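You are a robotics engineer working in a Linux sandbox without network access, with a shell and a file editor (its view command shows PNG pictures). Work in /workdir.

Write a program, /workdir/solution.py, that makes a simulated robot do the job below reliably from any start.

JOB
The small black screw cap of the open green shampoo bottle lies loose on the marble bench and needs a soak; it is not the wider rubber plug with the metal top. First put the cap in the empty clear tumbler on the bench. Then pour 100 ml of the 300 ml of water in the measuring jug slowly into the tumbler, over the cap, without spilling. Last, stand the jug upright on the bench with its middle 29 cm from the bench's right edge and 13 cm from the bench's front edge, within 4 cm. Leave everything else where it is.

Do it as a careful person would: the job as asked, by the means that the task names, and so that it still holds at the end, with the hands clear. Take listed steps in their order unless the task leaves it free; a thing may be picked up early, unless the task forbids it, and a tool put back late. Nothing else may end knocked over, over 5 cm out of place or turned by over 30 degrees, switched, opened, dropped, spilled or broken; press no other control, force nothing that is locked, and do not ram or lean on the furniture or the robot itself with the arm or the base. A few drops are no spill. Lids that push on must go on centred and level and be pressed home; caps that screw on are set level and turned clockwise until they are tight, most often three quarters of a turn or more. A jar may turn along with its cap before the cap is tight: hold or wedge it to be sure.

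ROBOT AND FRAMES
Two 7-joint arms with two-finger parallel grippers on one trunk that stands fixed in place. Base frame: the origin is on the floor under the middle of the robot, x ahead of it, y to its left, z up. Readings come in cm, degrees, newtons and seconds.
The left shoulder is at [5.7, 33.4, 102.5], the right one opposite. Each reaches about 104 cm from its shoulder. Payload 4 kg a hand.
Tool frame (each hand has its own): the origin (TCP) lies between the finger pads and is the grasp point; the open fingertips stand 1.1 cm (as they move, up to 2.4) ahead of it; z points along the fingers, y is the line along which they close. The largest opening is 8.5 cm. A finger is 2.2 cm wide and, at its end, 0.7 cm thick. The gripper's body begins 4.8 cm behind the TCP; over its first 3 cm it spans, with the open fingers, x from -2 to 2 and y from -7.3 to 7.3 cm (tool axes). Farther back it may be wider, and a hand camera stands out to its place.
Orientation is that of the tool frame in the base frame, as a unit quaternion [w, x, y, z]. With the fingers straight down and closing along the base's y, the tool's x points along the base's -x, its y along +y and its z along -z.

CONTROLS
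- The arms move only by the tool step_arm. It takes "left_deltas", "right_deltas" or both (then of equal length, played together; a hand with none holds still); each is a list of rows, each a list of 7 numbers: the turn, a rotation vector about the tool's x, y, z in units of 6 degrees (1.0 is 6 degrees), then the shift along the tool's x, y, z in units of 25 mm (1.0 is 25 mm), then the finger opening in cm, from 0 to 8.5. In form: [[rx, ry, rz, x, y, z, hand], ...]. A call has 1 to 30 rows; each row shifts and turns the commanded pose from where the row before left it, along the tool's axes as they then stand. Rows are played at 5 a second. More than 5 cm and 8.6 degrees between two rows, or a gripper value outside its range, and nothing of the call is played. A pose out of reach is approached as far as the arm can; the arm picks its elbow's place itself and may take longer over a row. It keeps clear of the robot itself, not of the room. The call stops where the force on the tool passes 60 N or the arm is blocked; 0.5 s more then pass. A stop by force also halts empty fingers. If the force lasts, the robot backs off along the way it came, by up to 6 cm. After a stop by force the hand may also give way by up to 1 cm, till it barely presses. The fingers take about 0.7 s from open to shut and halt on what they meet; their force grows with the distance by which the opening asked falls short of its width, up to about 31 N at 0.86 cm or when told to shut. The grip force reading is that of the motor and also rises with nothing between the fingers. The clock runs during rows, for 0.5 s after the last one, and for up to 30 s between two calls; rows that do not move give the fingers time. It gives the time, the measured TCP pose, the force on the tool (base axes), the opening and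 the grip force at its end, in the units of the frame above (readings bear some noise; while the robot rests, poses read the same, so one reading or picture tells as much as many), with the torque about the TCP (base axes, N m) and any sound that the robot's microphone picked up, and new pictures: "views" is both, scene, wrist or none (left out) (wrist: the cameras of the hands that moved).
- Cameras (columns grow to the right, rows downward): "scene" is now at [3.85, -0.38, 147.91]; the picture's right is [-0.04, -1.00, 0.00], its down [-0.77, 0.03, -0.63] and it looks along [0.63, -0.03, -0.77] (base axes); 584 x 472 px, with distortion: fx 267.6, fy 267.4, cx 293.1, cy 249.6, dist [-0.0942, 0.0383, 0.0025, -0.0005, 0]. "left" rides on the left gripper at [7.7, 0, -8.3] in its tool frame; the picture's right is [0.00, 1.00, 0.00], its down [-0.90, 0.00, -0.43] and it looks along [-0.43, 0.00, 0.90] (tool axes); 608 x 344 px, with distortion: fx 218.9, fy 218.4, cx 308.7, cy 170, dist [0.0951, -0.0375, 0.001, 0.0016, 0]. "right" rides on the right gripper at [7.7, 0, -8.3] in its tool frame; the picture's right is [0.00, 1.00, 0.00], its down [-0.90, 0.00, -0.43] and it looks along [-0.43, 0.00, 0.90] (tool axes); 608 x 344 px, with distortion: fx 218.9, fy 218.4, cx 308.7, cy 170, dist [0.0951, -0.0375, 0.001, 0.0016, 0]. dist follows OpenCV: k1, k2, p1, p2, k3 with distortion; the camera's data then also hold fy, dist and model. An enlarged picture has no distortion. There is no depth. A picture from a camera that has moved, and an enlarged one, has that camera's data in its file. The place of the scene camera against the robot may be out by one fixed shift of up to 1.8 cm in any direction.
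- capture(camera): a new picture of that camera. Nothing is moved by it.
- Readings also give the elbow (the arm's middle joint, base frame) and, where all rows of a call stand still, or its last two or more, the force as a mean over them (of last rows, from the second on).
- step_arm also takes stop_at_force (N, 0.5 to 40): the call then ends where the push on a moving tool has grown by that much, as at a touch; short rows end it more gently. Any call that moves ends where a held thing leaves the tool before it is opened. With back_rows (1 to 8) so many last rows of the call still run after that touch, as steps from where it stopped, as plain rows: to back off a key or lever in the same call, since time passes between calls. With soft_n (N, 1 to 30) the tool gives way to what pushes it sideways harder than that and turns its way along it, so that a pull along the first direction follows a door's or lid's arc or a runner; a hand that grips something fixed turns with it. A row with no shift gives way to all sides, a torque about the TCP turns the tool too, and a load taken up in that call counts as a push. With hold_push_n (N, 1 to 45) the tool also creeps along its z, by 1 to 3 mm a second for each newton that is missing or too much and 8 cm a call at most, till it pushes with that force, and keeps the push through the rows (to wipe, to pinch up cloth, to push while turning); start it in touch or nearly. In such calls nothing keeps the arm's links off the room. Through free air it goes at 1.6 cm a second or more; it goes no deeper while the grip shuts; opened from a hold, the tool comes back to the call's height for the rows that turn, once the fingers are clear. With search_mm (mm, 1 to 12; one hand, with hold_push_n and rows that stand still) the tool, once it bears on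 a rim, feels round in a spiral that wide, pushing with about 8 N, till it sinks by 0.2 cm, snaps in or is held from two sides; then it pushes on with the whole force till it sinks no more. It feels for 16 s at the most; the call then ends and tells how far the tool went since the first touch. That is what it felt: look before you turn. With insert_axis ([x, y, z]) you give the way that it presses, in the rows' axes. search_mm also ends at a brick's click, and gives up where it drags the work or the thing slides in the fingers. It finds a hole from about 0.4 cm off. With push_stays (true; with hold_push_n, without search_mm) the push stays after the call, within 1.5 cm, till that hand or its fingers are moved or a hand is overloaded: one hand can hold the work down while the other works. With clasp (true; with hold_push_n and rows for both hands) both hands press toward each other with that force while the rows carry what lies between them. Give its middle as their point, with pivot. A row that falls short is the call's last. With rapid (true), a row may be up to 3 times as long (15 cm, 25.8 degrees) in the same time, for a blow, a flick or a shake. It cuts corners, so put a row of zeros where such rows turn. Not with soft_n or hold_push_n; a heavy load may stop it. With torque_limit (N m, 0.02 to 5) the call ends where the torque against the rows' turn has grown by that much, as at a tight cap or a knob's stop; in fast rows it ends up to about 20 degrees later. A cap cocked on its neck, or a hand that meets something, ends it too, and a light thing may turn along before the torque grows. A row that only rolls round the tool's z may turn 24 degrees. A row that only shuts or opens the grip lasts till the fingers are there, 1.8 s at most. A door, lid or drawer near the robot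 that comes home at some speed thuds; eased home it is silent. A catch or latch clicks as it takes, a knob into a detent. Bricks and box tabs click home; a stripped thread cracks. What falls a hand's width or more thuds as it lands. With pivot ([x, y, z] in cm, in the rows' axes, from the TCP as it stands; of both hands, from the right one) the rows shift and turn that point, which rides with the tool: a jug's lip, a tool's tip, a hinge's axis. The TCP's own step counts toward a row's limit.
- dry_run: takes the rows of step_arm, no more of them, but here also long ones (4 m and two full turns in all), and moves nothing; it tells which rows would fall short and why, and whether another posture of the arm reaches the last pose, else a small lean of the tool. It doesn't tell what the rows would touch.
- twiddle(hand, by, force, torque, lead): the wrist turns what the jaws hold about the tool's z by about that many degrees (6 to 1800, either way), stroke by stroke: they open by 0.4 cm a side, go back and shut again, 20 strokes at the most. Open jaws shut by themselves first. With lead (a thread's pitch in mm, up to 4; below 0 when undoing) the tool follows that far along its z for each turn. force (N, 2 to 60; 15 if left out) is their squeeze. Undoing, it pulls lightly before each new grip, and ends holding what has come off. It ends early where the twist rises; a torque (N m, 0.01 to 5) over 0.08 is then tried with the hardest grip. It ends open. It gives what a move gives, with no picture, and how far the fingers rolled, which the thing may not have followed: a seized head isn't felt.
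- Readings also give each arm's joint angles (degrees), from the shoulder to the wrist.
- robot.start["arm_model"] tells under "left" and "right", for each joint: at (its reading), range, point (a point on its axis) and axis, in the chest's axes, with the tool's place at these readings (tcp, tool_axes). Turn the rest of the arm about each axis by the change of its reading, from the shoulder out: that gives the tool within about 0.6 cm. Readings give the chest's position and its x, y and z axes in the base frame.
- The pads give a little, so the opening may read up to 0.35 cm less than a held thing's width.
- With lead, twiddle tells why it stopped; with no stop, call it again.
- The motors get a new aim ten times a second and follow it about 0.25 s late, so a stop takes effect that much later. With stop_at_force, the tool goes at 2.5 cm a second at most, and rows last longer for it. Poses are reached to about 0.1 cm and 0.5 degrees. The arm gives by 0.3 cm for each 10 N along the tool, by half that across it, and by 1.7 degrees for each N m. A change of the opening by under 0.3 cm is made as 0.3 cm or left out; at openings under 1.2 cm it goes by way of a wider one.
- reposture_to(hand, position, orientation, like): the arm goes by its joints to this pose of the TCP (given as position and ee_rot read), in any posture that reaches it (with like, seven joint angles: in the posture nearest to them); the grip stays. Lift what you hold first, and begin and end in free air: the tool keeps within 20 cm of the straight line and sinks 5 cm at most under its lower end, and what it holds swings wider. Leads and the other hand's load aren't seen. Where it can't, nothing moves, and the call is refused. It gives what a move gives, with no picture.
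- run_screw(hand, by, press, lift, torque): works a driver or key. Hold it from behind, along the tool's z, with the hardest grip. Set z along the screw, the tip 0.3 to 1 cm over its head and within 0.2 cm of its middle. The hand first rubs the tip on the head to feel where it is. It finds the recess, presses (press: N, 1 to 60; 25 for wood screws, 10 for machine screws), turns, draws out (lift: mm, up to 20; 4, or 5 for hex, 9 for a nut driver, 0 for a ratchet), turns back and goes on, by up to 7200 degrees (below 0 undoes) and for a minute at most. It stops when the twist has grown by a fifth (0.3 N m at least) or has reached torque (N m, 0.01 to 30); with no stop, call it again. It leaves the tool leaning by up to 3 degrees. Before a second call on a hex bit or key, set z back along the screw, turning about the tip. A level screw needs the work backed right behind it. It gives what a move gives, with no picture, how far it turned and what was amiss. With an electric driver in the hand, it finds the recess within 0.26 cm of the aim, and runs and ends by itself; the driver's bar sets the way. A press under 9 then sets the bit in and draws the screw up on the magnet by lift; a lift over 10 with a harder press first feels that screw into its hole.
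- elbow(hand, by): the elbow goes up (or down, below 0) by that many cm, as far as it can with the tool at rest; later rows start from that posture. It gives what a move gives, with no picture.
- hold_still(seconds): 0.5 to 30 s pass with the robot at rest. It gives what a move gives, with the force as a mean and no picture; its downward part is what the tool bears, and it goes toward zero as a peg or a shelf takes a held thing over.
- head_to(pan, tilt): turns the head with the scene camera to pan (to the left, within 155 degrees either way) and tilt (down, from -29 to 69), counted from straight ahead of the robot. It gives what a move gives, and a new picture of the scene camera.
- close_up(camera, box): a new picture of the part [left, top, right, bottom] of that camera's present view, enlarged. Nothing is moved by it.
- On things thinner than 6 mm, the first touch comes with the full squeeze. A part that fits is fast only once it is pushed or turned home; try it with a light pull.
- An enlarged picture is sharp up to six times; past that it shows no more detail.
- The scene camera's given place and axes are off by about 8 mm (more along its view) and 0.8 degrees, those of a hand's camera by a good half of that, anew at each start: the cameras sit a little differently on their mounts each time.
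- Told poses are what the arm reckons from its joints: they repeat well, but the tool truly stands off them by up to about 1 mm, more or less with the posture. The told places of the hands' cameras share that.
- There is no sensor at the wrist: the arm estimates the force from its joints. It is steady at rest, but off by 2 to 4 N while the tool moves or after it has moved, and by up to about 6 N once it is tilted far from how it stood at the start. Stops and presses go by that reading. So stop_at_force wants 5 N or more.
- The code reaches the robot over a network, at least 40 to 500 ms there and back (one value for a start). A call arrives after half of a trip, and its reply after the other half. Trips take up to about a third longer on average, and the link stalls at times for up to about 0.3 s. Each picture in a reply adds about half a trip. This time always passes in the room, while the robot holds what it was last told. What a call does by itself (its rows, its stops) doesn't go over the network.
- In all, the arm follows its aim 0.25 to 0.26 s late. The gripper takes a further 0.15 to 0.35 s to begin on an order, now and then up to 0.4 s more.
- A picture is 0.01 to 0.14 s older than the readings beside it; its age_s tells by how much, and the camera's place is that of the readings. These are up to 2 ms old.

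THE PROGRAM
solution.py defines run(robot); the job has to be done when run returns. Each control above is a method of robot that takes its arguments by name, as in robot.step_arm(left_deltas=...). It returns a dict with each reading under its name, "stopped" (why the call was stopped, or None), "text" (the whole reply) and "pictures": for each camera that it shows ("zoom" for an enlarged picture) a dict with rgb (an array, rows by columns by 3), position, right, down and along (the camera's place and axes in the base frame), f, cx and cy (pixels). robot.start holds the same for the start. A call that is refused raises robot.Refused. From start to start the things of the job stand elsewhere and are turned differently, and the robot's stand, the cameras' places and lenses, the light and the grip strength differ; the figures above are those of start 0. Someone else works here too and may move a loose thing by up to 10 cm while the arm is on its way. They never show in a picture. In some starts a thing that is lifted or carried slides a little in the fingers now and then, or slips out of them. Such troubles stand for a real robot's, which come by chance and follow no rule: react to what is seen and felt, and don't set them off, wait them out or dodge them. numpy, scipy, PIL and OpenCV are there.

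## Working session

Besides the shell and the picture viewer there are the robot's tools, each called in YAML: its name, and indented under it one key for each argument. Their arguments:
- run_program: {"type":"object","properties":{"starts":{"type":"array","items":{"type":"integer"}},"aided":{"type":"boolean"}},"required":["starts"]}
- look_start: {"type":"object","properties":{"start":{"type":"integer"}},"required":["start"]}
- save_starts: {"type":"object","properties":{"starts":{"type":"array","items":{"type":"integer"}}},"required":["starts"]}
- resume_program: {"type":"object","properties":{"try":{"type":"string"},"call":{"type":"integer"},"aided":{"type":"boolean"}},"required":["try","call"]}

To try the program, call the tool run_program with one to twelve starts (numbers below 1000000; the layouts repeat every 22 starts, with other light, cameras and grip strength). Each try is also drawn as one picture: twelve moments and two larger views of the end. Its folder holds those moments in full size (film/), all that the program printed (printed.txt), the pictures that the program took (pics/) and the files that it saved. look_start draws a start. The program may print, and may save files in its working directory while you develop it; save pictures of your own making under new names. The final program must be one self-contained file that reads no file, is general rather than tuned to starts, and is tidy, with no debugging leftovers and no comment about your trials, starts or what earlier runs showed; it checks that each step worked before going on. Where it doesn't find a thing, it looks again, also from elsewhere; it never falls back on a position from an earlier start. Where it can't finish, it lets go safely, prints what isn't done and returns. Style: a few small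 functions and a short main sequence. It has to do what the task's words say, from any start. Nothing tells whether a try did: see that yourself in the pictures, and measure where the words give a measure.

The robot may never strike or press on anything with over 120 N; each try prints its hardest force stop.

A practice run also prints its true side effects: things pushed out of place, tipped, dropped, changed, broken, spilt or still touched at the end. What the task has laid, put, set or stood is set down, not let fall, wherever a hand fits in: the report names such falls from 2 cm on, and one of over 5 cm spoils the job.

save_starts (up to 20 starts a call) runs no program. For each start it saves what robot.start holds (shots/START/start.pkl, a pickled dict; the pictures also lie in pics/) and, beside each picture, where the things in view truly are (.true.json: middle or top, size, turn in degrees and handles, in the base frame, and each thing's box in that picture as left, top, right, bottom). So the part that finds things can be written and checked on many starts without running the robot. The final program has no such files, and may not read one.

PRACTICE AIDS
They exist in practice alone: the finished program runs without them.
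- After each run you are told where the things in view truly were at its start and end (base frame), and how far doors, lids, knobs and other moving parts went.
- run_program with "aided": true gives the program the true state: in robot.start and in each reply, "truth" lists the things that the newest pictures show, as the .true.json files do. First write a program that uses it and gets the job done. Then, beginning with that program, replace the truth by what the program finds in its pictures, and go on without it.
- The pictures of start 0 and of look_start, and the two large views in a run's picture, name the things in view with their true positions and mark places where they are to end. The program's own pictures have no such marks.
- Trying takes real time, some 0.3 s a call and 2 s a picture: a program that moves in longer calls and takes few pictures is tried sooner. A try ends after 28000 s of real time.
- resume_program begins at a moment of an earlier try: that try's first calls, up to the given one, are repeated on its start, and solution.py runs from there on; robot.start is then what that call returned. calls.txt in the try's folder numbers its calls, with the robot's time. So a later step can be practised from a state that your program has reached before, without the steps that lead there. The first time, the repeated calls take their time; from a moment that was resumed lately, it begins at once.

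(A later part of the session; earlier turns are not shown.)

```bash
cd /workdir && cat dev/p2_plan.py
```

```text
# ---------------------------------------------------------------- planning

class Arm:
    """The kinematics of one arm, for many postures at once."""

    def __init__(self, start, side):
        model = start["arm_model"][side]
        axes, origin = np.array(start["chest axes"]), np.array(start["chest position"])
        self.side = side
        self.reference = np.array(model["at"])
        self.low, self.high = np.array(model["range"]).T
        self.points = model["point"] @ axes + origin
        self.axes = model["axis"] @ axes
        self.tool = shift(model["tcp"] @ axes + origin)
        self.tool[:3, :3] = Rotation.from_matrix((model["tool_axes"] @ axes).T).as_matrix()
        self.shoulder = self.points[1]
        self.parked = self.posture(40 * SIDES[side], 5, 82, 93)

    def posture(self, heading, shoulder, elbow, wrist, swivel=0.0, twist=0.0):
        return np.array([-SIDES[self.side] * heading, shoulder, swivel, elbow, twist, wrist, -twist])

    def forward(self, joints):
        """The tool poses, and a point on each joint with its axis."""
        frame, points, axes = np.tile(np.eye(4), (len(joints), 1, 1)), [], []
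        for point, axis, angles in zip(self.points, self.axes, (joints - self.reference).T):
            rotation = frame[:, :3, :3]
            points.append(rotation @ point + frame[:, :3, 3])
            axes.append(rotation @ axis)
            rotation[:] = rotation @ Rotation.from_rotvec(np.outer(angles, axis), degrees=True).as_matrix()
            frame[:, :3, 3] = points[-1] - rotation @ point
        return frame @ self.tool, np.stack(points, 1), np.stack(axes, 1)

    def reach(self, joints, targets, steps):
        """Go toward the targets by least joint motion, as the controller does."""
        for _ in range(steps):
            tool, points, axes = self.forward(joints)
            turn = tool[:, :3, :3] @ np.radians(turn_between(tool, targets))[..., None]
            error = np.hstack([targets[:, :3, 3] - tool[:, :3, 3], 30 * turn[..., 0]])
            jacobian = np.concatenate([np.cross(axes, tool[:, None, :3, 3] - points), 30 * axes], 2)
            normal = np.swapaxes(jacobian, 1, 2) @ jacobian + 4 * np.eye(6)
            step = np.degrees(jacobian @ np.linalg.solve(normal, error[..., None]))[..., 0]
            joints = joints + step / np.maximum(1, np.abs(step).max(1, keepdims=True) / 20)
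        return joints, np.linalg.norm(error, axis=1)

    def balls(self, joints):
        """The centres and radii of balls that cover the hand and the arm."""
        tool, points, _ = self.forward(joints)
        links = [points[:, a] + part * (points[:, a + 2] - points[:, a])
                 for a, parts in ((1, (0.5, 0.7, 0.85)), (3, np.linspace(0, 1, 6))) for part in parts]
        centres = np.concatenate([carry(tool, HAND_BALLS[:, :3]), np.stack(links, 1)], 1)
        return centres, np.r_[HAND_BALLS[:, 3], np.full(len(links), 5.5)]

    def clearance(self, joints, obstacles):
        """The least room between the arm and the obstacles, the bench, the trunk and the walls."""
        centres, radii = self.balls(joints)
        x, y, z = np.moveaxis(centres, -1, 0)
        inward = -SIDES[self.side] * y
        rooms = [obstacles.query(centres, distance_upper_bound=12)[0],
                 np.where(radii > 1.5, z - BENCH_Z, np.inf),
                 74 - np.abs(y),
                 np.maximum(x - 14, -inward - 14),
                 np.maximum(x - 42, 24 - inward)]
        return (np.min(rooms, 0) - radii).min(1)

    def strain(self, joints):
        """A cost that grows near the joints' ends, a straight elbow and a straight wrist."""
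        margin = np.minimum(joints - self.low, self.high - joints).min(1)
        return (np.maximum(0, 22 - margin) ** 2 / 20 + np.where(margin < 7, np.inf, 0)
                + np.maximum(0, 30 - joints[:, 3]) ** 2 / 20 + np.maximum(0, 18 - np.abs(joints[:, 5])) / 2)


def crowding(room):
    return 3 * np.maximum(0, 3.5 - room) ** 2 + np.select([room < 0.1, room < 0.7], [np.inf, 60], 0)


def begin(arm, options, obstacles, wrist, twists=(0,)):
    """Plans that start at each option's pose, in postures that the arm can swing to from rest."""
    plans = []
    for option, swivel, twist in product(options, (-35, 0, 35), twists):
        heading = bearing(backed(option["pose"], 31)[:3, 3] - arm.shoulder)
        seed = arm.posture(heading, 40, 80, wrist, swivel, twist)
        plans.append(Record(**{"cost": 0.0, **option}, arm=arm, joints=seed))
    targets = np.array([plan.pose for plan in plans])
    joints, error = arm.reach(np.array([plan.joints for plan in plans]), targets, 30)
    room = np.min([arm.clearance(joints + part * (arm.parked - joints), obstacles)
                   for part in np.linspace(0, 0.9, 10)], 0)
    for plan, posture, cost in zip(plans, joints, crowding(room) + np.where(error > 0.1, np.inf, 0)):
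        plan.joints = plan.first = posture
        plan.cost += cost + 0.01 * np.abs(posture - arm.parked).sum()
    return [plan for plan in plans if np.isfinite(plan.cost)]


def extend(plans, route, obstacles, options=({},), load_obstacles=None, keep=40):
    """Continue each plan by each option along route(plan), and return the cheapest that work."""
    plans = [Record(**{**vars(plan), **option, "cost": plan.cost + option.get("cost", 0)})
             for plan in sorted(plans, key=lambda plan: plan.cost)[:keep] for option in options]
    if not plans:
        return []
    arm, joints = plans[0].arm, np.array([plan.joints for plan in plans])
    stations = np.array([[plan.pose, *route(plan)] for plan in plans]).swapaxes(0, 1)
    worst, travel = np.zeros(len(plans)), np.zeros(len(plans))
    for first, second in zip(stations, stations[1:]):
        count = int(max(gap(first, second).max() / 3, np.abs(turn_between(first, second)).max() / 9)) + 1
        for part in np.arange(1, count + 1) / count:
            live = np.isfinite(worst)
            if not live.any():
                return []
            target = blend(first[live], second[live], part)
            reached, error = arm.reach(joints[live], target, 3)
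            room = arm.clearance(reached, obstacles)
            if load_obstacles:
                load = target @ np.linalg.inv([plan.grip for plan in plans])[live]
                room = np.minimum(room, load_obstacles.query(
                    carry(load, jug_shell()), distance_upper_bound=6)[0].min(1) - 0.3)
            cost = arm.strain(reached) + crowding(room) + np.where(error > 0.3, np.inf, 0)
            worst[live] = np.maximum(worst[live], cost)
            travel[live] += np.abs(reached - joints[live]).sum(1)
            joints[live] = reached
    for plan, posture, pose, cost in zip(plans, joints, stations[-1], worst + 0.01 * travel):
        plan.joints, plan.pose, plan.cost = posture, pose, plan.cost + cost
    return [plan for plan in plans if np.isfinite(plan.cost)]


def cheapest(plans):
    return min(plans, key=lambda plan: plan.cost, default=None)


def obstacles_of(view, tumbler=True, jug=True):
    clouds = [view.clutter]
    if tumbler:
        clouds.append(tumbler_shell(view.tumbler))
    if jug:
        clouds.append(carry(view.jug, jug_shell(24)))
    return cKDTree(np.vstack(clouds))


def cap_pose(place, heading, dip, roll):
    """The fingertips close round the cap just clear of the bench."""
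    pose = backed(tool_pose([*place, CAP_Z], heading, dip) @ spin("z", roll), 1.7)
    tips = carry(pose, list(product((-1.1, 1.1), (-2, 2), (2.4,))))
    return raised(pose, BENCH_Z + 0.25 - tips[:, 2].min())


def drop_pose(tumbler, heading, dip):
    """The fingers are as deep in the tumbler as their links allow."""
    return backed(tool_pose([*tumbler, BENCH_Z + TUMBLER_H + 0.75], heading, dip), -2.0)


def level(pose, height):
    return raised(pose, BENCH_Z + height - pose[2, 3])


def lookout(drop):
    """The pose above the tumbler from which the hand camera sees its rim past the fingers."""
    return level(drop @ shift([-4.5, 0, 0]), 17)


def plan_drops(plans, view):
    """Ways to take the held cap over the tumbler and down into it."""
    options = [dict(turn=turn, dip=dip, cost=(90 - dip) / 4)
               for turn, dip in product((-50, -25, 0, 25, 50), (86, 78, 70, 62))]

    def inside(plan):
        return drop_pose(view.tumbler, bearing(view.tumbler - plan.arm.shoulder[:2]) + plan.turn, plan.dip)

    plans = extend(plans, lambda plan: [level(plan.pose, 17), lookout(inside(plan)), level(inside(plan), 16)],
                   obstacles_of(view), options, keep=12)
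    return extend(plans, lambda plan: [inside(plan)], obstacles_of(view, tumbler=False))


def plan_cap(arm, view):
    options = []
    for turn, dip, roll in product(range(-100, 101, 25), (104, 95, 86, 78, 70, 60, 50, 40), range(-60, 91, 30)):
        style = (bearing(view.cap - arm.shoulder[:2]) + turn, dip, roll)
        grasp = cap_pose(view.cap, *style)
        if abs(grasp[2, 1]) < 0.2:
            options.append(dict(pose=level(grasp, 22), grasp=grasp, style=style,
                                cost=30 * abs(grasp[2, 1]) + abs(90 - dip) / 8))
    everything = obstacles_of(view)
    plans = extend(begin(arm, options, everything, 70), lambda plan: [plan.grasp], everything, keep=400)
    return plan_drops(plans, view)


def plan_grasps(arm, view, other_slants=()):
    """Ways to put one finger through the handle; a steep hand goes in lower and leans away from the wall."""
    options = []
    for hand, dip in product((-1, 1), (3, 14, 25, 36)):
        for slant in (dip / 5, *other_slants):
            grip = tool_pose(BAR - dip / 30 * UP, hand * (90 - slant), dip)
            options.append(dict(grip=grip, pose=level(backed(view.jug @ grip, 7), 28),
                                cost=dip / 3 + abs(slant - dip / 5)))
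    everything = obstacles_of(view)
    plans = begin(arm, options, everything, -55, (-55, 55))
    plans = extend(plans, lambda plan: [backed(view.jug @ plan.grip, 7)], everything, keep=200)
    return extend(plans, lambda plan: [view.jug @ plan.grip], obstacles_of(view, jug=False))


def crossing(plan, first, second, height):
    """The tool's way when the jug goes from one pose to another with its foot at that height."""
    return [level(first, height) @ plan.grip, level(second, height) @ plan.grip, second @ plan.grip]


def lifts():
    return [dict(lift=height, cost=height / 2) for height in (3, 7.5, 12)]


def hidden(plan, view, tilt):
    """A cost for the arm or the tilted jug standing between the head and the tumbler's near wall."""
    centres, radii = plan.arm.balls(plan.joints[None])
    jug = carry(lip_pose(view.tumbler, plan.heading, tilt), jug_shell())
    centres, radii = np.vstack([centres[0], jug]) - view.eye, np.r_[radii, np.zeros(len(jug))]
    sights = carry(standing(view.tumbler), np.vstack([ring(3.4, z, 8) for z in (1.5, 4)])) - view.eye
    sights /= np.linalg.norm(sights, axis=1, keepdims=True)
    room = (np.linalg.norm(np.cross(sights[:, None], centres), axis=2) - radii).min()
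    return np.inf if room < 0.8 else max(0, 3 - room) ** 2


def plan_pours(plans, view):
    """Ways to bring the jug beside the tumbler and to tip it there, in the head's view."""
    others, clutter = obstacles_of(view, jug=False), obstacles_of(view, tumbler=False, jug=False)
    options = [dict(lift, heading=heading) for heading in range(75, 290, 15) for lift in lifts()]

    def tipped(plan, tilt):
        return lip_pose(view.tumbler, plan.heading, tilt, plan.lift)

    plans = extend(plans, lambda plan: crossing(plan, view.jug, tipped(plan, 0), plan.lift), others, options, others, 6)
    for plan in plans:
        plan.upright = plan.joints, plan.pose
        plan.cost += 40 * view.failed_pours.count((plan.arm.side, plan.heading))
    for tilts in ((30, 45, DRY_TILT), (65,), (76,)):
        plans = extend(plans, lambda plan: [tipped(plan, tilt) @ plan.grip for tilt in tilts],
                       others, load_obstacles=clutter, keep=200)
        for plan in plans:
            plan.cost += hidden(plan, view, tilts[-1])
        plans = [plan for plan in plans if np.isfinite(plan.cost)]
    for plan in plans:
        plan.joints, plan.pose = plan.upright
    return plans


def plan_placings(plans, view, places):
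    """Ways to stand the held jug at one of the places and to draw the hand back."""
    others = obstacles_of(view, jug=False)
    options = [dict(place=place, drop=lift["lift"], cost=lift["cost"]) for place in places for lift in lifts()]
    plans = extend(plans, lambda plan: crossing(plan, plan.pose @ np.linalg.inv(plan.grip), plan.place, plan.drop),
                   others, options, others, keep=6)
    return extend(plans, lambda plan: [backed(plan.pose, 7), level(backed(plan.pose, 7), 28)], others, keep=400)


def goal_poses(view):
    return [standing(view.goal, heading) @ shift(-JUG_MIDDLE) for heading in range(0, 360, 20)]


def plan_job(arms, view, pouring):
    """The best way to do all that is left for the jug with a single grasp."""
    found = []
    for arm in arms:
        plans = plan_grasps(arm, view)
        found += plan_placings(plan_pours(plans, view) if pouring else plans, view, goal_poses(view))
    return cheapest(found)


def plan_turning(arms, view, pouring):
    """A way to stand the jug elsewhere with its handle to one side; its cost includes the job from there."""
    spots = [(view.front + ahead, view.right + along) for ahead in (10, 15, 20) for along in range(18, 90, 6)]
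    places = [standing(spot, heading) for spot in spots for heading in (70, 100, 260, 290)
              if np.linalg.norm(spot - view.goal) > 8 and np.linalg.norm(spot - view.tumbler) > 15]
    plans = [plan for arm in arms for plan in plan_placings(plan_grasps(arm, view, (0, 14)), view, places)]
    tried = []
    while plans and len(tried) < 10:
        plan = cheapest(plans)
        rest = plan_job(arms, Record(**{**vars(view), "jug": plan.place}), pouring)
        plan.cost += rest.cost if rest else 200
        tried.append(plan)
        plans = [other for other in plans
                 if gap(other.place, plan.place) > 9 or abs(turn_between(other.place, plan.place)[2]) > 1]
    return cheapest(tried)
```

```bash
cd /workdir && ls runs/036_start236 runs/036_start236/d | head -60; cat runs/036_start236/log.txt | head -60 | cut -c1-260
```

```text
runs/036_start236:
calls.txt
d
film
film.png
log.txt
pics
printed.txt
solution.py

runs/036_start236/d:
003_scene.pkl
004_zoom.pkl
005_zoom.pkl
006_zoom.pkl
007_pick_cap.dat
007_zoom.pkl
010_left.pkl
011_zoom.pkl
012_zoom.pkl
014_left.pkl
015_zoom.pkl
016_zoom.pkl
024_scene.pkl
025_zoom.pkl
026_zoom.pkl
027_zoom.pkl
028_zoom.pkl
031_left.pkl
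032_pick_cap.dat
035_right.pkl
036_zoom.pkl
037_zoom.pkl
039_right.pkl
040_zoom.pkl
041_zoom.pkl
045_right.pkl
051_zoom.pkl
052_scene.pkl
053_zoom.pkl
054_zoom.pkl
055_zoom.pkl
056_zoom.pkl
059_left.pkl
063_right.pkl
067_left.pkl
071_right.pkl
073_scene.pkl
074_zoom.pkl
075_zoom.pkl
076_zoom.pkl
077_zoom.pkl
080_left.pkl
084_right.pkl
088_left.pkl
092_right.pkl
094_scene.pkl
095_zoom.pkl
096_zoom.pkl
097_zoom.pkl
[   0.0     0] FAULT None /workdir/runs/036_start236
[  16.0    15] 2 withdraw () -> None
[  17.2    23] 6 locate (tumbler_score) -> ([72.1  -8.47 80.  ], 0.8566093)
[  17.2    24] 6 locate (tumbler_score) -> ([70.34 -8.27 81.58], 0.9499642)
[  17.2    28] 6 locate (rim_score) -> ([ 88.93 -15.67  80.  ], 0.8380273)
[  17.2    29] 6 locate (rim_score) -> ([ 87.91 -15.4   80.73], 0.888153)
[  17.2    34] 7 locate (tumbler_score) -> ([70.86 -8.33 80.  ], 0.9583519)
[  17.2    35] 7 locate (rim_score) -> ([ 87.44 -15.38  79.76], 0.8839713)
[  17.2    35] 7 locate (rim_score) -> ([ 87.24 -15.38  80.  ], 0.87962735)
[  17.2    35] 7 survey () -> (tumbler=[70.86 -8.33] goal=[ 77.6  -26.66] jug=[ 87.24 -15.38  80.  ]@-97)
[  17.2    35] 7 locate (cap_score) -> ([75.69 26.83 80.85], 0.899235)
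[  17.2    35] 7 locate (cap_score) -> ([67.97 -9.09 81.95], -0.006874296)
[  17.2    35] 7 find_cap () -> [75.69 26.83]
[  17.2    36] 7 > pick_cap (cost=13.15 style=(44.52, 78, 0) side=left)
[  27.5    40] 8 grip left 4.2 4.2 [-0.8, -0.6, 0.5]
[  31.0    47] 10 pad_offset () -> ([-0.4   0.4   0.54], 0.621311)
[  31.0    47] 10 locate (cap_score) -> ([76.96 29.28 80.85], 0.5955649)
[  31.0    47] 10 realign ([1.27 2.44]) -> None
[  31.0    50] 11 locate (tumbler_score) -> ([72.12 -5.89 80.  ], 0.9734468)
[  31.0    50] 11 confirm_tumbler () -> None
[  31.0    51] 12 locate (rim_score) -> ([ 88.51 -12.89  80.  ], 0.87260014)
[  35.4    58] 14 pad_offset () -> ([-0.44  0.43  0.67], 0.66157764)
[  35.4    58] 14 locate (cap_score) -> ([76.98 29.1  80.85], 0.80144197)
[  35.4    58] 14 realign ([ 0.02 -0.18]) -> None
[  35.4    61] 15 locate (tumbler_score) -> ([72.14 -6.07 80.  ], 0.97654104)
[  35.4    61] 15 confirm_tumbler () -> None
[  35.4    62] 16 locate (rim_score) -> ([ 88.58 -13.11  80.  ], 0.8705192)
[  40.3    65] 18 grip left 0 2.04 [0.0, -0.6, 0.3]
[  45.3    72] STOP 19 step_arm stopped in row 23 (left hand): the held thing left the tool; the commanded pose is now the measured one
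[  46.1    74] 20 grip left 0 0.0 [-0.1, 1.4, 1.3]
[  46.1    74] 20 next_step TROUBLE the left hand did not arrive: stopped in row 23 (left hand): the held thing left the tool; the commanded pose is now the measured one
[  47.5    76] 21 grip left 2.7 2.69 [-0.1, 1.3, 1.4]
[  52.7    80] 23 withdraw () -> None
[  52.7    80] 23 withdraw () -> None
[  53.8    87] 27 locate (tumbler_score) -> ([72.13 -6.07 80.  ], 0.9484213)
[  53.8    88] 27 locate (tumbler_score) -> ([72.13 -6.07 80.  ], 0.9484213)
[  53.8    91] 27 locate (rim_score) -> ([ 88.5  -13.03  80.  ], 0.8784628)
[  53.8    92] 27 locate (rim_score) -> ([ 88.74 -13.1   79.87], 0.88505965)
[  53.8    97] 28 locate (tumbler_score) -> ([72.13 -6.07 80.  ], 0.9484213)
[  53.8    98] 28 locate (rim_score) -> ([ 88.57 -13.1   79.98], 0.88009053)
[  53.8    98] 28 locate (rim_score) -> ([ 88.54 -13.1   80.  ], 0.8786873)
[  53.8    98] 28 survey () -> (tumbler=[72.13 -6.07] goal=[ 78.91 -24.39] jug=[ 88.54 -13.1   80.  ]@-96)
[  53.8    98] 28 locate (cap_score) -> ([74.02 22.66 80.85], 0.4411697)
[  53.8    98] 28 locate (cap_score) -> ([72.4  -4.02 81.95], 0.054644722)
[  62.9   100] 29 grip left 8.5 8.53 [-0.3, -0.3, -1.2]
[  65.8   106] 31 pad_offset () -> ([-0.63  0.37  0.83], 0.6976617)
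[  69.9   109] 32 locate (cap_score) -> ([71.67 21.94 80.85], 0.7073438)
[  69.9   109] 32 locate (cap_score) -> ([74.13 -4.47 81.95], 0.04508689)
[  69.9   109] 32 find_cap () -> [71.67 21.94]
[  69.9   114] 32 > pick_cap (cost=17.83 style=(40.27, 50, 0) side=right)
[  74.1   116] 33 grip right 4.2 4.2 [0.0, 0.3, 0.9]
[  78.3   123] 35 pad_offset () -> ([ 0.44  0.44 -0.9 ], 0.7134966)
[  78.3   123] 35 locate (cap_score) -> ([71.82 22.03 80.85], 0.60136557)
[  78.3   123] 35 realign ([0.16 0.09]) -> None
[  78.3   125] 36 locate (tumbler_score) -> ([72.29 -5.98 80.  ], 0.9777381)
[  78.3   125] 36 confirm_tumbler () -> None
[  78.3   127] 37 locate (rim_score) -> ([77.9  -3.06 80.  ], 0.051041443)
[  82.7   132] 39 pad_offset () -> ([ 0.46  0.47 -0.92], 0.71378285)
[  82.7   132] 39 locate (cap_score) -> ([71.18 22.1  80.85], 0.61652505)
[  82.7   132] 39 realign ([-0.64  0.07]) -> None
```

```bash
cd /workdir && sed -n 60,100p runs/036_start236/log.txt | cut -c1-260; head -52 runs/036_start236/calls.txt | cut -c1-200
```

```text
[  82.7   132] 39 realign ([-0.64  0.07]) -> None
[  82.7   134] 40 locate (tumbler_score) -> ([71.56 -5.87 80.  ], 0.34135866)
[  82.7   134] 40 confirm_tumbler () -> None
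[  82.7   136] 41 locate (rim_score) -> ([ 88.06 -12.94  80.  ], 0.88005984)
[  88.1   140] 43 grip right 0 2.08 [-0.4, 1.0, 0.6]
[  93.7   150] 45 locate (tumbler_score) -> ([71.87 -7.05 80.  ], 0.9002045)
[  98.8   157] 47 grip right 2.7 2.75 [-0.5, 0.9, 1.9]
[ 105.7   164] 50 withdraw () -> None
[ 105.7   166] 51 locate (tumbler_score) -> ([71.64 -5.94 80.  ], 0.9105666)
[ 105.7   166] 51 realign ([ 0.22 -1.11]) -> None
[ 105.7   166] 51 next_step (ml=0.00 tilt=0.00) -> None
[ 105.7   166] 51 withdraw () -> None
[ 105.7   166] 51 withdraw () -> None
[ 107.2   178] 55 locate (tumbler_score) -> ([71.83 -7.03 80.  ], 0.8999067)
[ 107.2   180] 55 locate (tumbler_score) -> ([71.7  -7.01 80.13], 0.9031008)
[ 107.2   188] 55 locate (rim_score) -> ([ 88.2 -14.   80. ], 0.87514126)
[ 107.2   190] 55 locate (rim_score) -> ([ 88.38 -14.    79.84], 0.8803261)
[ 107.2   196] 56 locate (tumbler_score) -> ([71.83 -7.03 80.  ], 0.8999067)
[ 107.2   199] 56 locate (rim_score) -> ([ 89.38 -14.2   79.24], 0.8827231)
[ 107.2   199] 56 locate (rim_score) -> ([ 88.27 -14.04  80.  ], 0.8780671)
[ 107.2   199] 56 survey () -> (tumbler=[71.83 -7.03] goal=[ 78.64 -25.34] jug=[ 88.27 -14.04  80.  ]@-94)
[ 107.2   200] 56 locate (cap_score) -> ([77.44 -6.74 80.85], 0.09609747)
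[ 107.2   200] 56 locate (cap_score) -> ([72.41 -6.68 81.95], 0.10601196)
[ 117.6   202] 57 grip left 8.5 8.53 [0.8, 1.4, 0.1]
[ 120.5   209] 59 pad_offset () -> ([-0.63  0.37  0.86], 0.7067936)
[ 124.7   212] 60 locate (cap_score) -> ([73.36 -9.06 80.85], 0.2916624)
[ 124.7   212] 60 locate (cap_score) -> ([73.39 -7.43 81.95], 0.28753856)
[ 126.7   214] 61 grip right 8.5 8.53 [-0.4, 0.7, 0.5]
[ 129.8   220] 63 pad_offset () -> ([ 0.27  0.44 -0.74], 0.63136977)
[ 133.7   224] 64 locate (cap_score) -> ([73.53 -5.06 80.85], 0.28699964)
[ 133.7   224] 64 locate (cap_score) -> ([73.34 -5.74 81.95], 0.29076135)
[ 134.7   225] 65 grip left 8.5 8.53 [0.2, 0.5, 0.6]
[ 138.2   230] 67 pad_offset () -> ([-0.58  0.38  0.78], 0.6126215)
[ 142.4   234] 68 locate (cap_score) -> ([74.73 -9.14 80.85], 0.20473003)
[ 142.4   234] 68 locate (cap_score) -> ([73.97 -7.83 81.95], 0.1903186)
[ 143.5   235] 69 grip right 8.5 8.53 [-0.3, 1.0, 0.5]
[ 146.8   241] 71 pad_offset () -> ([ 0.21  0.44 -0.74], 0.5835152)
[ 150.9   246] 72 locate (cap_score) -> ([74.38 -5.28 80.85], 0.3811466)
[ 150.9   246] 72 locate (cap_score) -> ([74.1  -5.7  81.95], 0.38510543)
[ 150.9   246] 72 find_cap TROUBLE the cap is not seen
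[ 150.9   246] 72 next_step TROUBLE the cap is not seen
1 7.7 s reposture_to
2 16.0 s reposture_to
3 17.2 s head_to
4 17.4 s close_up
5 17.6 s close_up
6 17.9 s close_up
7 23.2 s close_up
8 27.5 s step_arm
9 31.0 s reposture_to
10 31.1 s capture
11 32.2 s close_up
12 32.6 s close_up
13 35.4 s step_arm
14 35.5 s capture
15 36.8 s close_up
16 37.2 s close_up
17 38.9 s step_arm
18 40.3 s step_arm
19 45.3 s step_arm
20 46.1 s step_arm
21 47.5 s step_arm
22 49.2 s step_arm
23 52.7 s reposture_to
24 53.8 s head_to
25 54.0 s close_up
26 54.2 s close_up
27 54.4 s close_up
28 60.1 s close_up
29 62.9 s step_arm
30 65.8 s reposture_to
31 66.0 s capture
32 69.9 s reposture_to
33 74.1 s step_arm
34 78.3 s reposture_to
35 78.4 s capture
36 79.4 s close_up
37 79.8 s close_up
38 82.7 s step_arm
39 82.8 s capture
40 84.0 s close_up
41 84.3 s close_up
42 86.2 s step_arm
43 88.1 s step_arm
44 93.7 s step_arm
45 93.8 s capture
46 97.6 s step_arm
47 98.8 s step_arm
48 100.4 s step_arm
49 102.3 s step_arm
50 105.7 s reposture_to
51 105.8 s close_up
52 107.2 s head_to
```

View /workdir/runs/036_start236/film.png

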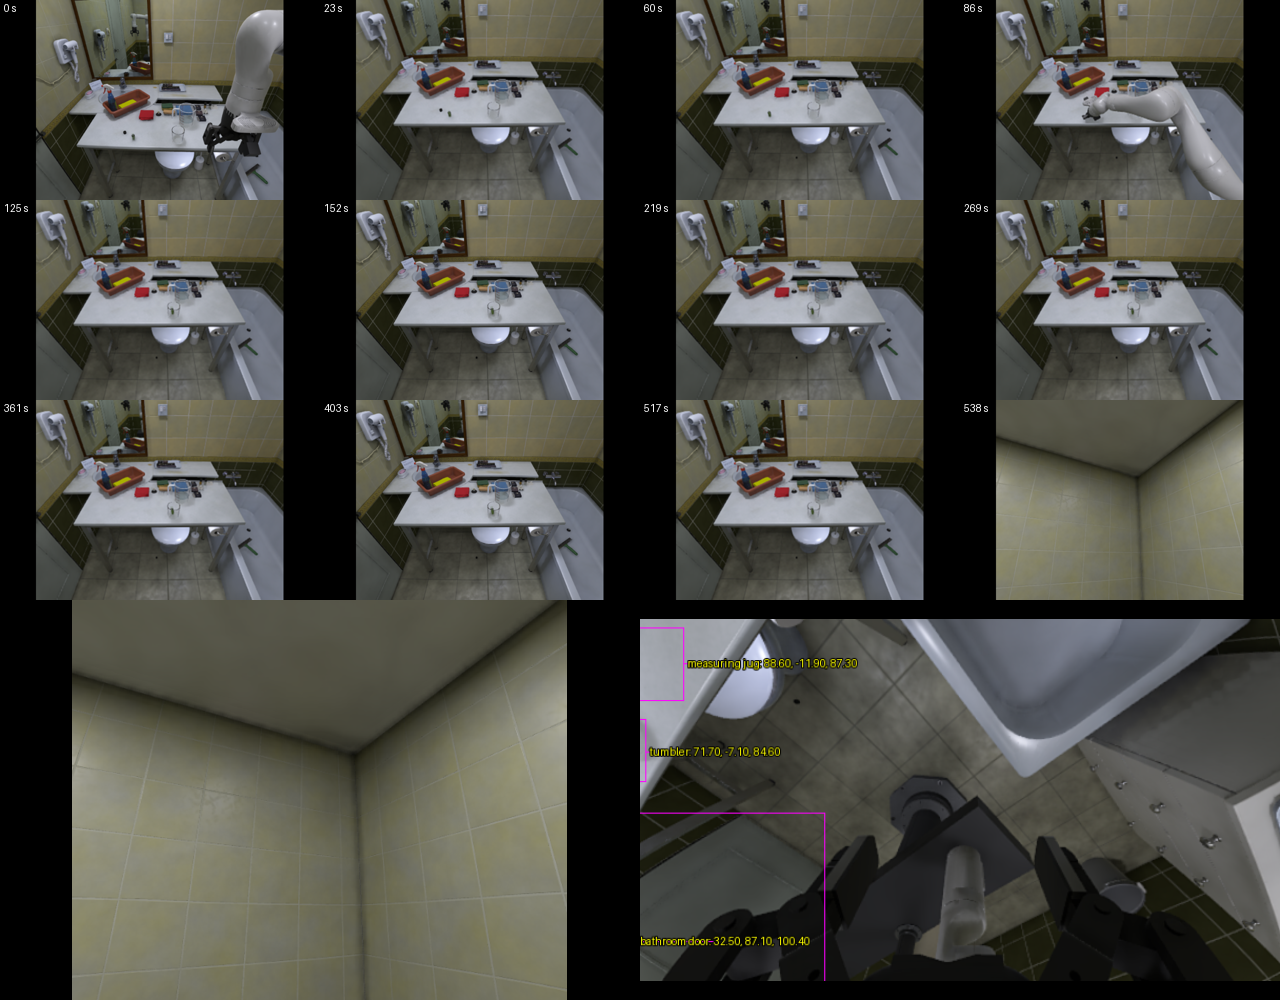

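```bash
cd /workdir && tail -8 runs/036_start236/calls.txt; tail -5 runs/036_start236/log.txt | cut -c1-200; cat dev/p4_vision.py; cat dev/footer.py
```

```text
257 521.3 s reposture_to
258 521.4 s capture
259 525.7 s reposture_to
260 526.7 s step_arm
261 530.0 s reposture_to
262 530.1 s capture
263 534.3 s reposture_to
264 537.4 s head_to
[ 534.3   850] 263 locate (cap_score) -> ([74.06 -5.74 81.95], 0.37914672)
[ 534.3   850] 263 find_cap TROUBLE the cap is not seen
[ 534.3   850] 263 next_step TROUBLE the cap is not seen
[ 534.3   850] 263 withdraw () -> None
[ 534.3   850] END
# ---------------------------------------------------------------- vision

class Picture:
    """A picture that is read at points of the base frame; offset corrects the camera's place."""

    def __init__(self, data, offset=(0, 0, 0)):
        self.eye = data["position"] + np.asarray(offset)
        self.axes = np.array([data["right"], data["down"], data["along"]])
        self.focal = np.array([data["f"], data.get("fy", data["f"])])
        self.centre = np.array([data["cx"], data["cy"]])
        self.distortion = data.get("dist", np.zeros(5))
        self.colour = np.log(cv2.GaussianBlur(data["rgb"].astype(np.float32), (0, 0), 0.7) + 12)
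        self.light = self.colour.mean(2)

    def pixels(self, points):
        x, y, depth = np.moveaxis((points - self.eye) @ self.axes.T, -1, 0)
        x, y = np.clip(np.array([x, y]) / np.maximum(depth, 0.01), -1.7, 1.7)
        k1, k2, p1, p2, _ = self.distortion
        square = x * x + y * y
        scale = 1 + k1 * square + k2 * square ** 2 + 2 * p1 * y + 2 * p2 * x
        return np.stack([x * scale + p2 * square, y * scale + p1 * square], -1) * self.focal + self.centre

    def at(self, points, layer=None):
        """The layer's values where the points appear; not a number outside the picture."""
        layer = self.light if layer is None else layer
        return ndimage.map_coordinates(layer, np.moveaxis(self.pixels(points), -1, 0)[::-1], order=1, cval=np.nan)

    def across(self, curve, *distances, layer=None):
        """Values beside a curve, at these distances across the line of sight."""
        normal = np.cross(np.gradient(curve, axis=-2), curve - self.eye)
        normal /= np.linalg.norm(normal, axis=-1, keepdims=True)
        return [self.at(curve + distance * normal, layer) for distance in distances]


def stitch(tiles):
    """One picture from enlarged pictures that share a camera's place and axes."""
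    focal = tiles[0]["f"]
    corners = [(np.array(corner) - (tile["cx"], tile["cy"])) * focal / tile["f"]
               for tile in tiles for corner in ((0, 0), tile["rgb"].shape[1::-1])]
    centre, (width, height) = -np.min(corners, 0), np.ptp(corners, axis=0).astype(int)
    whole = np.zeros((height, width, 3), np.uint8)
    for tile in tiles:
        scale = focal / tile["f"]
        placing = np.c_[scale * np.eye(2), centre - scale * np.array([tile["cx"], tile["cy"]])]
        cv2.warpAffine(tile["rgb"], placing, (width, height), whole, borderMode=cv2.BORDER_TRANSPARENT)
    return {**tiles[0], "rgb": whole, "cx": centre[0], "cy": centre[1]}


def search(score, start, spans, step):
    """The parameters with the best score on a grid around start, which is refined twice."""
    best, spans = np.array(start, float), np.array(spans, float)
    step = np.broadcast_to(step, spans.shape)
    for _ in range(3):
        axes = [np.arange(-round(span / size), round(span / size) + 1) * size for span, size in zip(spans, step)]
        grid = best + np.stack(np.meshgrid(*axes), -1).reshape(-1, len(best))
        scores = np.concatenate([score(part) for part in np.array_split(grid, len(grid) // 4000 + 1)])
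        best, spans, step = grid[np.argmax(scores)], np.minimum(spans, step), step / 3
    return best, scores.max()


def evolve(score, spread):
    """The parameters with the best score, from samples that gather round the best ones of each round."""
    random = np.random.default_rng(0)
    samples = random.normal(0, spread, (2000, len(spread)))
    for _ in range(10):
        best = samples[np.argsort(-score(samples))[:40]]
        samples = random.multivariate_normal(best.mean(0), np.cov(best.T), 1200)
    return best[0], score(best[:1])[0]


def locate(picture, score, place, spans, step=0.4):
    return search(lambda places: score(picture, places), place, spans, step)


def support(contrast, enough):
    """How much of a curve shows the contrast, up to 1."""
    return np.nan_to_num(np.tanh(np.maximum(contrast / enough, -0.3))).mean(-1)


def pad_offset(picture, tool, opening):
    """The error of a hand camera's place in the tool frame, from where the finger pads appear."""
    inner, outer, tip = opening / 2, opening / 2 + 0.7, 2.4 - 0.1 * (opening / 2 - 0.6) ** 2
    outline = [(1.1, outer, tip - 1.2), (1.1, outer, tip), (1.1, inner, tip), (-1.1, inner, tip),
               (-1.1, inner, tip - 3.7)]
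    top = [(1.1, inner, tip), (1.1, inner, tip - 3.7), (1.1, outer, tip - 3.7)]
    edges = np.array([np.linspace(a, b, 8)[1:-1] * (1, side, 1)
                      for side in (1, -1) for line in (outline, top) for a, b in zip(line, line[1:])])

    def score(offsets):
        left, right = picture.across(carry(tool, edges - offsets[:, None, None]), -0.08, 0.08)
        return support(np.abs(left - right), 0.5).mean(-1)

    return search(score, (0, 0, 0), (1.2, 1.2, 1.2), 0.1)


def tumbler_score(picture, places):
    """The rim is a dark line; in red light it stands out from the brown and red things as well."""
    rims = places[:, None] + ring(TUMBLER_R, TUMBLER_H, 48)
    left, middle, right = picture.across(rims, -0.35, 0, 0.35, layer=picture.colour[..., 0])
    return support(np.minimum(left, right) - middle, 0.2)


def white_line_score(picture, curves):
    left, middle, right = picture.across(curves, -0.3, 0, 0.3)
    return support(middle - np.maximum(left, right), 0.1)


def rim_score(picture, places):
    return white_line_score(picture, places[:, None] + ring(JUG_R, JUG_H, 60))


def bar_score(picture, curves, radius):
    """A smooth bar with an edge on either side."""
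    outer, inner = radius + 0.12, radius - 0.12
    values = np.array(picture.across(curves, -outer, -inner, outer, inner))
    edges = np.abs(ndimage.uniform_filter1d(np.nan_to_num(values[::2] - values[1::2]), 3))
    roughness = np.abs(np.gradient(values[1::2], axis=-1))
    return support(edges - roughness, 0.12).mean(0)


def scale_score(picture, poses):
    """The red marks of the two scales, short and long by turns, seen near their ends."""
    ends = [(start + inside, start + outside, height) for start in SCALE_BEARINGS
            for height, length in zip(SCALE_HEIGHTS, cycle((10, 18.5)))
            for inside, outside in ((2, -2), (length - 2, length + 2))]
    inside, outside, heights = np.array(ends).T
    wall = np.c_[JUG_FOOT_R + 0.059 * heights, 0 * heights, heights][:, None]
    red = picture.colour[..., 0] - picture.colour[..., 1]
    on, beyond, under, over = (picture.at(carry(poses, carry(spin("z", angles), wall + step * UP)[:, 0]), red)
                               for angles, step in ((inside, 0), (outside, 0), (inside, -0.5), (inside, 0.5)))
    beside = (under + over) / 2
    return support(on - beside, 0.12) + support(on - np.maximum(beside, beyond), 0.12)


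def jug_score(picture, poses):
    rim, handle = carry(poses, ring(JUG_R + 0.06, JUG_H, 90)[8:-7]), carry(poses, HANDLE)
    return (bar_score(picture, rim, 0.17) + bar_score(picture, handle, 0.6) + scale_score(picture, poses)) / 3


def fit_jug(picture, guess, spread):
    """The jug's best pose near the guess, shifted and turned about its handle, and how well it fits."""
    def poses(changes):
        moves = shift(BAR + changes[..., :3]) @ spin("xyz", changes[..., 3:]) @ shift(-BAR)
        return guess @ moves

    def score(changes):
        return jug_score(picture, poses(changes)) - 0.004 * ((changes / spread) ** 2).sum(1)

    change, quality = evolve(score, spread)
    return poses(change), quality


def cap_score(picture, places):
    """A small black spot with the bright bench all round it."""
    sight = places - picture.eye
    sideways = np.cross(sight, picture.axes[1])
    axes = np.stack([sideways, np.cross(sight, sideways)], 1)
    circle = ring(1, 0, 12)[:, :2] @ (axes / np.linalg.norm(axes, axis=2, keepdims=True))
    core, inner, edge, near, far = (picture.at(places[:, None] + radius * circle)
                                    for radius in (0.25, 0.7, 1.0, 1.4, 1.85))
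    black = np.maximum(core, inner).max(1, keepdims=True)
    dimmest_around = np.sort(np.maximum(near, far), 1)[:, :4]
    return 0.8 * support(dimmest_around - black, 0.6) + 0.2 * support(near - edge, 1.5)


def find_edge(picture, ends, across, span):
    """Where a straight edge of the bench, bright on its inner side, crosses the middle of ends."""
    line, lean = np.linspace(*ends, 40), np.linspace(-1, 1, 40)

    def score(guesses):
        points = line + (guesses[:, :1] + guesses[:, 1:] * lean)[..., None] * across
        return support(picture.at(points + 0.3 * across) - picture.at(points - 0.3 * across), 0.5)

    (along, _), quality = search(score, (0, 0), (span, 1), 0.2)
    if quality < 0.12:
        raise Trouble("an edge of the bench is not seen")
    return line.mean(0) @ across + along


def find_clutter(picture, view):
    """Points that may belong to the dark or coloured things on the bench, judged by their outlines."""
    strip = np.linspace((view.front + 3, view.right + 5, BENCH_Z), (view.front + 15, view.right + 100, BENCH_Z), 99)
    tint = picture.colour - [np.nanmedian(picture.at(strip, layer)) for layer in np.moveaxis(picture.colour, 2, 0)]
    red, green, blue = np.moveaxis(tint, 2, 0)
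    anything = (tint.mean(2) < -0.8) | (np.ptp(tint, axis=2) > 0.35)
    bottle = anything & (green - np.maximum(red, blue) > 0.05)
    tub = (red - green > 0.35) & (green - blue > 0.1)
    cells = np.array(list(product(np.arange(view.front + 1, view.front + 45), np.arange(view.right + 1, 66))))
    for place, radius in ((view.jug[:2, 3], JUG_R + 1), (view.tumbler, TUMBLER_R + 1), (view.cap, 2.7)):
        cells = cells[np.linalg.norm(cells - place, axis=1) > radius]
    points = []
    for mask, tallest, overhang in ((anything, 3.5, 0), (bottle, 5.5, 1), (tub, 11.5, 3)):
        mask = ndimage.binary_opening(ndimage.binary_closing(mask, np.ones((3, 3))), np.ones((5, 5)))
        feet = cells[picture.at(np.insert(cells, 2, BENCH_Z + 1.2, 1), mask.astype(float)) > 0.3]
        columns = cells[cKDTree(feet).query(cells)[0] <= overhang]
        points += [np.insert(columns, 2, BENCH_Z + height, 1) for height in np.arange(0.5, tallest + 0.1)]
    return np.vstack(points)


def water_volume(picture, foot):
    """The ml in the tumbler, from the darker, bluer band over the water line; None if no line shows."""
    heights = np.arange(TUMBLER_FLOOR, 7, 0.02)
    turns = spin("z", bearing(picture.eye - foot) + np.arange(-54, 55, 2))
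    wall = foot + carry(turns, np.c_[3.2 + 0.045 * heights, 0 * heights, heights])
    values = picture.at(wall, picture.colour @ (-3, 1, 1))
    steps = np.nan_to_num(np.median(17.5 * ndimage.gaussian_filter1d(values, 7, order=1), 0))
    return ML_PER_CM * (heights[np.argmax(steps)] - TUMBLER_FLOOR) if steps.max() > 0.12 else None




# ---- DEV FOOTER
import pickle as _pk, time as _tm, os as _os
np.set_printoptions(precision=2, suppress=True, linewidth=200)
_L = open('log.txt', 'w'); _n = [0]; _T0 = _tm.time(); _B = [None]
def _log(*a): print(f'[{_B[0].state["time_s"] if _B[0] else 0:6.1f} {_tm.time()-_T0:5.0f}]', *a, file=_L, flush=True)
_call = Bot.call
def _logged(self, control, **k):
    _B[0] = self; r = _call(self, control, **k); _n[0] += 1
    if r.get('stopped'): _log('STOP', _n[0], control, r['stopped'])
    for cam, pic in (r.get('pictures') or {}).items():
        _os.makedirs('d', exist_ok=True)
        st = {q: v for q, v in self.state.items() if q not in ('pictures', 'arm_model', 'truth')}
        _pk.dump(dict(pic=pic, state=st, truth=r.get('truth'), offset=self.head_offset.copy(), hand=dict(self.hand_offsets)), open(f'd/{_n[0]:03d}_{cam}.pkl', 'wb'))
    return r
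Bot.call = _logged
def _brief(x):
    if isinstance(x, Record):
        d = {k: v for k, v in vars(x).items() if k in ('cost', 'heading', 'lift', 'drop', 'style', 'tumbler', 'goal', 'ml', 'tilt')}
        if hasattr(x, 'arm'): d['side'] = x.arm.side
        if hasattr(x, 'grip'): d['gdip'] = np.degrees(np.arcsin(-x.grip[2, 2]))
        for k in ('place', 'jug'):
            if isinstance(getattr(x, k, 0), np.ndarray): d[k] = _brief(getattr(x, k))
        return ' '.join(f'{k}={_brief(v)}' for k, v in d.items())
    if isinstance(x, np.ndarray) and x.shape == (4, 4): return f'{x[:3, 3]}@{bearing(x[:2, 0]):.0f}'
    if isinstance(x, (tuple, list)): return '(' + ', '.join(_brief(y) for y in x if not isinstance(y, (Picture, Bot))) + ')'
    if isinstance(x, float): return f'{x:.2f}'
    return getattr(x, '__name__', None) or str(x)
def _wrap(name, args=None):
    f = globals()[name]
    def g(*a, **k):
        if args is not None and name in ('take_jug', 'pick_cap', 'set_down', 'pour'):
            _log(_n[0], '>', name, _brief([a[i] for i in args])); _pk.dump([x for x in a[1:] if not isinstance(x, Bot)] and [{q: v for q, v in vars(x).items() if q != 'arm'} if isinstance(x, Record) else x for x in a[1:]], open(f'd/{_n[0]:03d}_{name}.dat', 'wb')); return f(*a, **k)
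        try: r = f(*a, **k)
        except Trouble as e: _log(_n[0], name, 'TROUBLE', e); raise
        _log(_n[0], name, _brief([a[i] for i in args or ()]), '->', _brief(r)); return r
    globals()[name] = g
for _name, _a in dict(locate=[1], fit_jug=None, survey=None, find_cap=None, realign=[2], confirm_tumbler=None, take_jug=[2], pick_cap=[2], set_down=[2, 3], pour=[], tip=[3], water_volume=None, pad_offset=None, next_step=[1], withdraw=None).items(): _wrap(_name, _a)
_cg = check_grip
def check_grip(bot, plan):
    g0 = plan.__dict__.setdefault('grip0', plan.grip); _cg(bot, plan); e = g0 @ np.linalg.inv(plan.grip)
    _log(_n[0], 'check_grip bar', carry(e, [BAR])[0] - BAR, 'yaw', round(bearing(e[:2, 0]), 1))
_grip = Bot.grip
def _g(self, side, o): w = _grip(self, side, o); _log(_n[0], 'grip', side, o, w, self.state[side + '_ft_force']); return w
Bot.grip = _g
_FAULT = None
if _os.path.exists('/tmp/faults/list'):
    for _i, _f in enumerate(open('/tmp/faults/list').read().split()):
        try: _os.mkdir(f'/tmp/faults/{_i}'); _FAULT = _f; break
        except FileExistsError: pass
_once = set()
def _first(tag):
    if _FAULT != tag or tag in _once: return False
    _once.add(tag); _log('INJECT', tag); return True
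_dc = drop_cap
def drop_cap(bot, view, side):
    if _first('drophigh'):
        p = bot.pose(side); bot.move(side, level(p, 17)); bot.call('step_arm', **{f'{side}_deltas': [[0, 0, 0, 0, 0, 0, 3.0]]}); bot.call('hold_still', seconds=1); raise Trouble('injected drop')
    if _first('droplow'):
        p = bot.pose(side); bot.move(side, raised(p, 5)); bot.call('step_arm', **{f'{side}_deltas': [[0, 0, 0, 0, 0, 0, 3.0]]}); bot.call('hold_still', seconds=1); raise Trouble('injected drop')
    if _first('capback'):
        bot.move(side, level(bot.pose(side), 17)); raise Trouble('injected put back')
    return _dc(bot, view, side)
_vp = viewpoints; _vn = [0]
def viewpoints(bot, panorama):
    _vn[0] += 1
    g = _vp(bot, panorama)
    if (_FAULT, _vn[0]) in (('blindcap', 3), ('blindtumbler', 1), ('blindjug', 5)): _log('INJECT', _FAULT); next(g)
    yield from g
_rt = read_tumbler
def read_tumbler(bot, view):
    r = _rt(bot, view)
    if (r[1] or 0) > 40 and _first('midpour'): raise Trouble('injected mid pour')
    return r
_tip = tip
def tip(bot, view, plan, tilt, rate):
    def shot():
        if _FAULT == 'cal':
            bot.call('hold_still', seconds=5); bot.head_picture(carry(held_jug(bot, plan), [[0, 0, 7]])[0], 20); _log(_n[0], 'CAL')
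    if rate == 14: _tip(bot, view, plan, 0.01, 14) if _FAULT == 'cal' else None; shot()
    _tip(bot, view, plan, tilt, rate)
    if tilt == 0: shot()
_run = run
def run(robot):
    _log('FAULT', _FAULT, _os.getcwd()); _run(robot); _log('END')
    if robot.start.get('truth'): robot.head_to(pan=150, tilt=-20)
```

```bash
cd /workdir && cat dev/show.py; cat /tmp/mont.py; ls dev; ls shots | head -80; ls runs/036_start236/pics | head -30
```

```text
import sys,glob,pickle,cv2; sys.path.insert(0,'/workdir/dev')
from mos import mosaic
ims=[]
for a in sys.argv[3:]:
    d,ns=a.split(':')
    for n in ns.split(','):
        r=range(int(n.split('-')[0]),int(n.split('-')[-1])+1)
        for k in r:
            for f in glob.glob(f'/workdir/runs/{d}/d/{k:03d}_*.pkl'):
                i=pickle.load(open(f,'rb'))['pic']['rgb'][...,::-1].copy(); cv2.putText(i,f'{d[-3:]}:{k}',(6,24),0,.8,(0,0,255),2); ims.append(i)
mosaic(ims,int(sys.argv[1]),w=int(sys.argv[2]))
import sys,cv2,numpy as np
cols,w=int(sys.argv[1]),int(sys.argv[2]);ims=[]
for f in sys.argv[3:]:
    im=cv2.imread(f);im=cv2.resize(im,(w,int(im.shape[0]*w/im.shape[1])),interpolation=cv2.INTER_AREA if im.shape[1]>w else cv2.INTER_CUBIC)
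    cv2.putText(im,f.split('start')[-1].replace('/pics','').replace('.png',''),(4,14),0,0.45,(0,255,255),1);ims.append(im)
h=max(i.shape[0] for i in ims);ims=[np.pad(i,((0,h-i.shape[0]),(0,0),(0,0))) for i in ims]
while len(ims)%cols: ims.append(ims[0]*0)
cv2.imwrite('/tmp/m.png',np.vstack([np.hstack(ims[i:i+cols]) for i in range(0,len(ims),cols)]))
__pycache__
aided.py
data.py
diag.py
footer.py
gather.py
gather2.py
gather3.py
inhand.py
juglevel.py
jugset.py
kin.py
lib0.py
liperr.py
mos.py
offline.py
p1_geometry.py
p2_plan.py
p3_robot.py
p4_vision.py
p5_job.py
plan_test.py
pourlib.py
pourstate.pkl
show.py
slide.py
vt.py
0
1
10
11
12
13
14
15
16
17
18
19
2
20
21
22
23
24
25
26
27
28
29
3
30
31
32
33
34
35
36
37
38
39
4
5
6
7
8
9
000_left.json
000_left.png
000_right.json
000_right.png
000_scene.json
000_scene.png
005_scene.json
005_scene.png
006_zoom.json
006_zoom.png
007_zoom.json
007_zoom.png
008_zoom.json
008_zoom.png
009_zoom.json
009_zoom.png
014_left.json
014_left.png
015_zoom.json
015_zoom.png
016_zoom.json
016_zoom.png
018_left.json
018_left.png
019_zoom.json
019_zoom.png
021_zoom.json
021_zoom.png
031_scene.json
031_scene.png
```

```bash
cd /workdir && export OMP_NUM_THREADS=1 && python3 dev/show.py 2 700 036_start236:4,25,10,31,35,39 && ls -la /tmp/m.png; cat dev/mos.py; cat dev/data.py | head -60
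```

```text
-rw-r--r-- 1 agent agent 2503306 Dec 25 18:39 /tmp/m.png
import sys, cv2, numpy as np
def mosaic(ims,cols,out='/tmp/m.png',w=None):
    if w: ims=[cv2.resize(i,(w,int(i.shape[0]*w/i.shape[1])),interpolation=cv2.INTER_AREA if w<i.shape[1] else cv2.INTER_CUBIC) for i in ims]
    rows=[ims[i:i+cols] for i in range(0,len(ims),cols)]
    W=max(sum(i.shape[1] for i in r) for r in rows); out_=[]
    for r in rows:
        H=max(i.shape[0] for i in r); c=np.zeros((H,W,3),np.uint8); x=0
        for i in r: c[:i.shape[0],x:x+i.shape[1]]=i; x+=i.shape[1]
        out_.append(c)
    cv2.imwrite(out,np.vstack(out_))
if __name__=='__main__':
    cols=int(sys.argv[1]); w=int(sys.argv[2]); ims=[]
    for f in sys.argv[3:]:
        i=cv2.imread(f); cv2.putText(i,f.split('/')[-1][:-4],(4,14),0,.5,(0,0,255),1); ims.append(i)
    mosaic(ims,cols,w=w or None)
import sys,glob,os; sys.path.insert(0,'/workdir/dev')
import pickle, numpy as np, cv2
from mos import mosaic
DIRS=sorted(glob.glob('/workdir/runs/01[56]_start*'))
ALL=sorted(glob.glob('/workdir/runs/01[456]_start*'))
def get(d,n): return pickle.load(open(f'{d}/{n}.pkl','rb'))
def things(x):
    t=x['truth']; return t['things'] if isinstance(t,dict) else t
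def tru(x,name):
    c=[t for t in things(x) if t['name']==name and (name not in('lid','shampoo miniature') or t['centre'][1]>-15 and t['centre'][0]<95)]
    return c[0] if c else None
```

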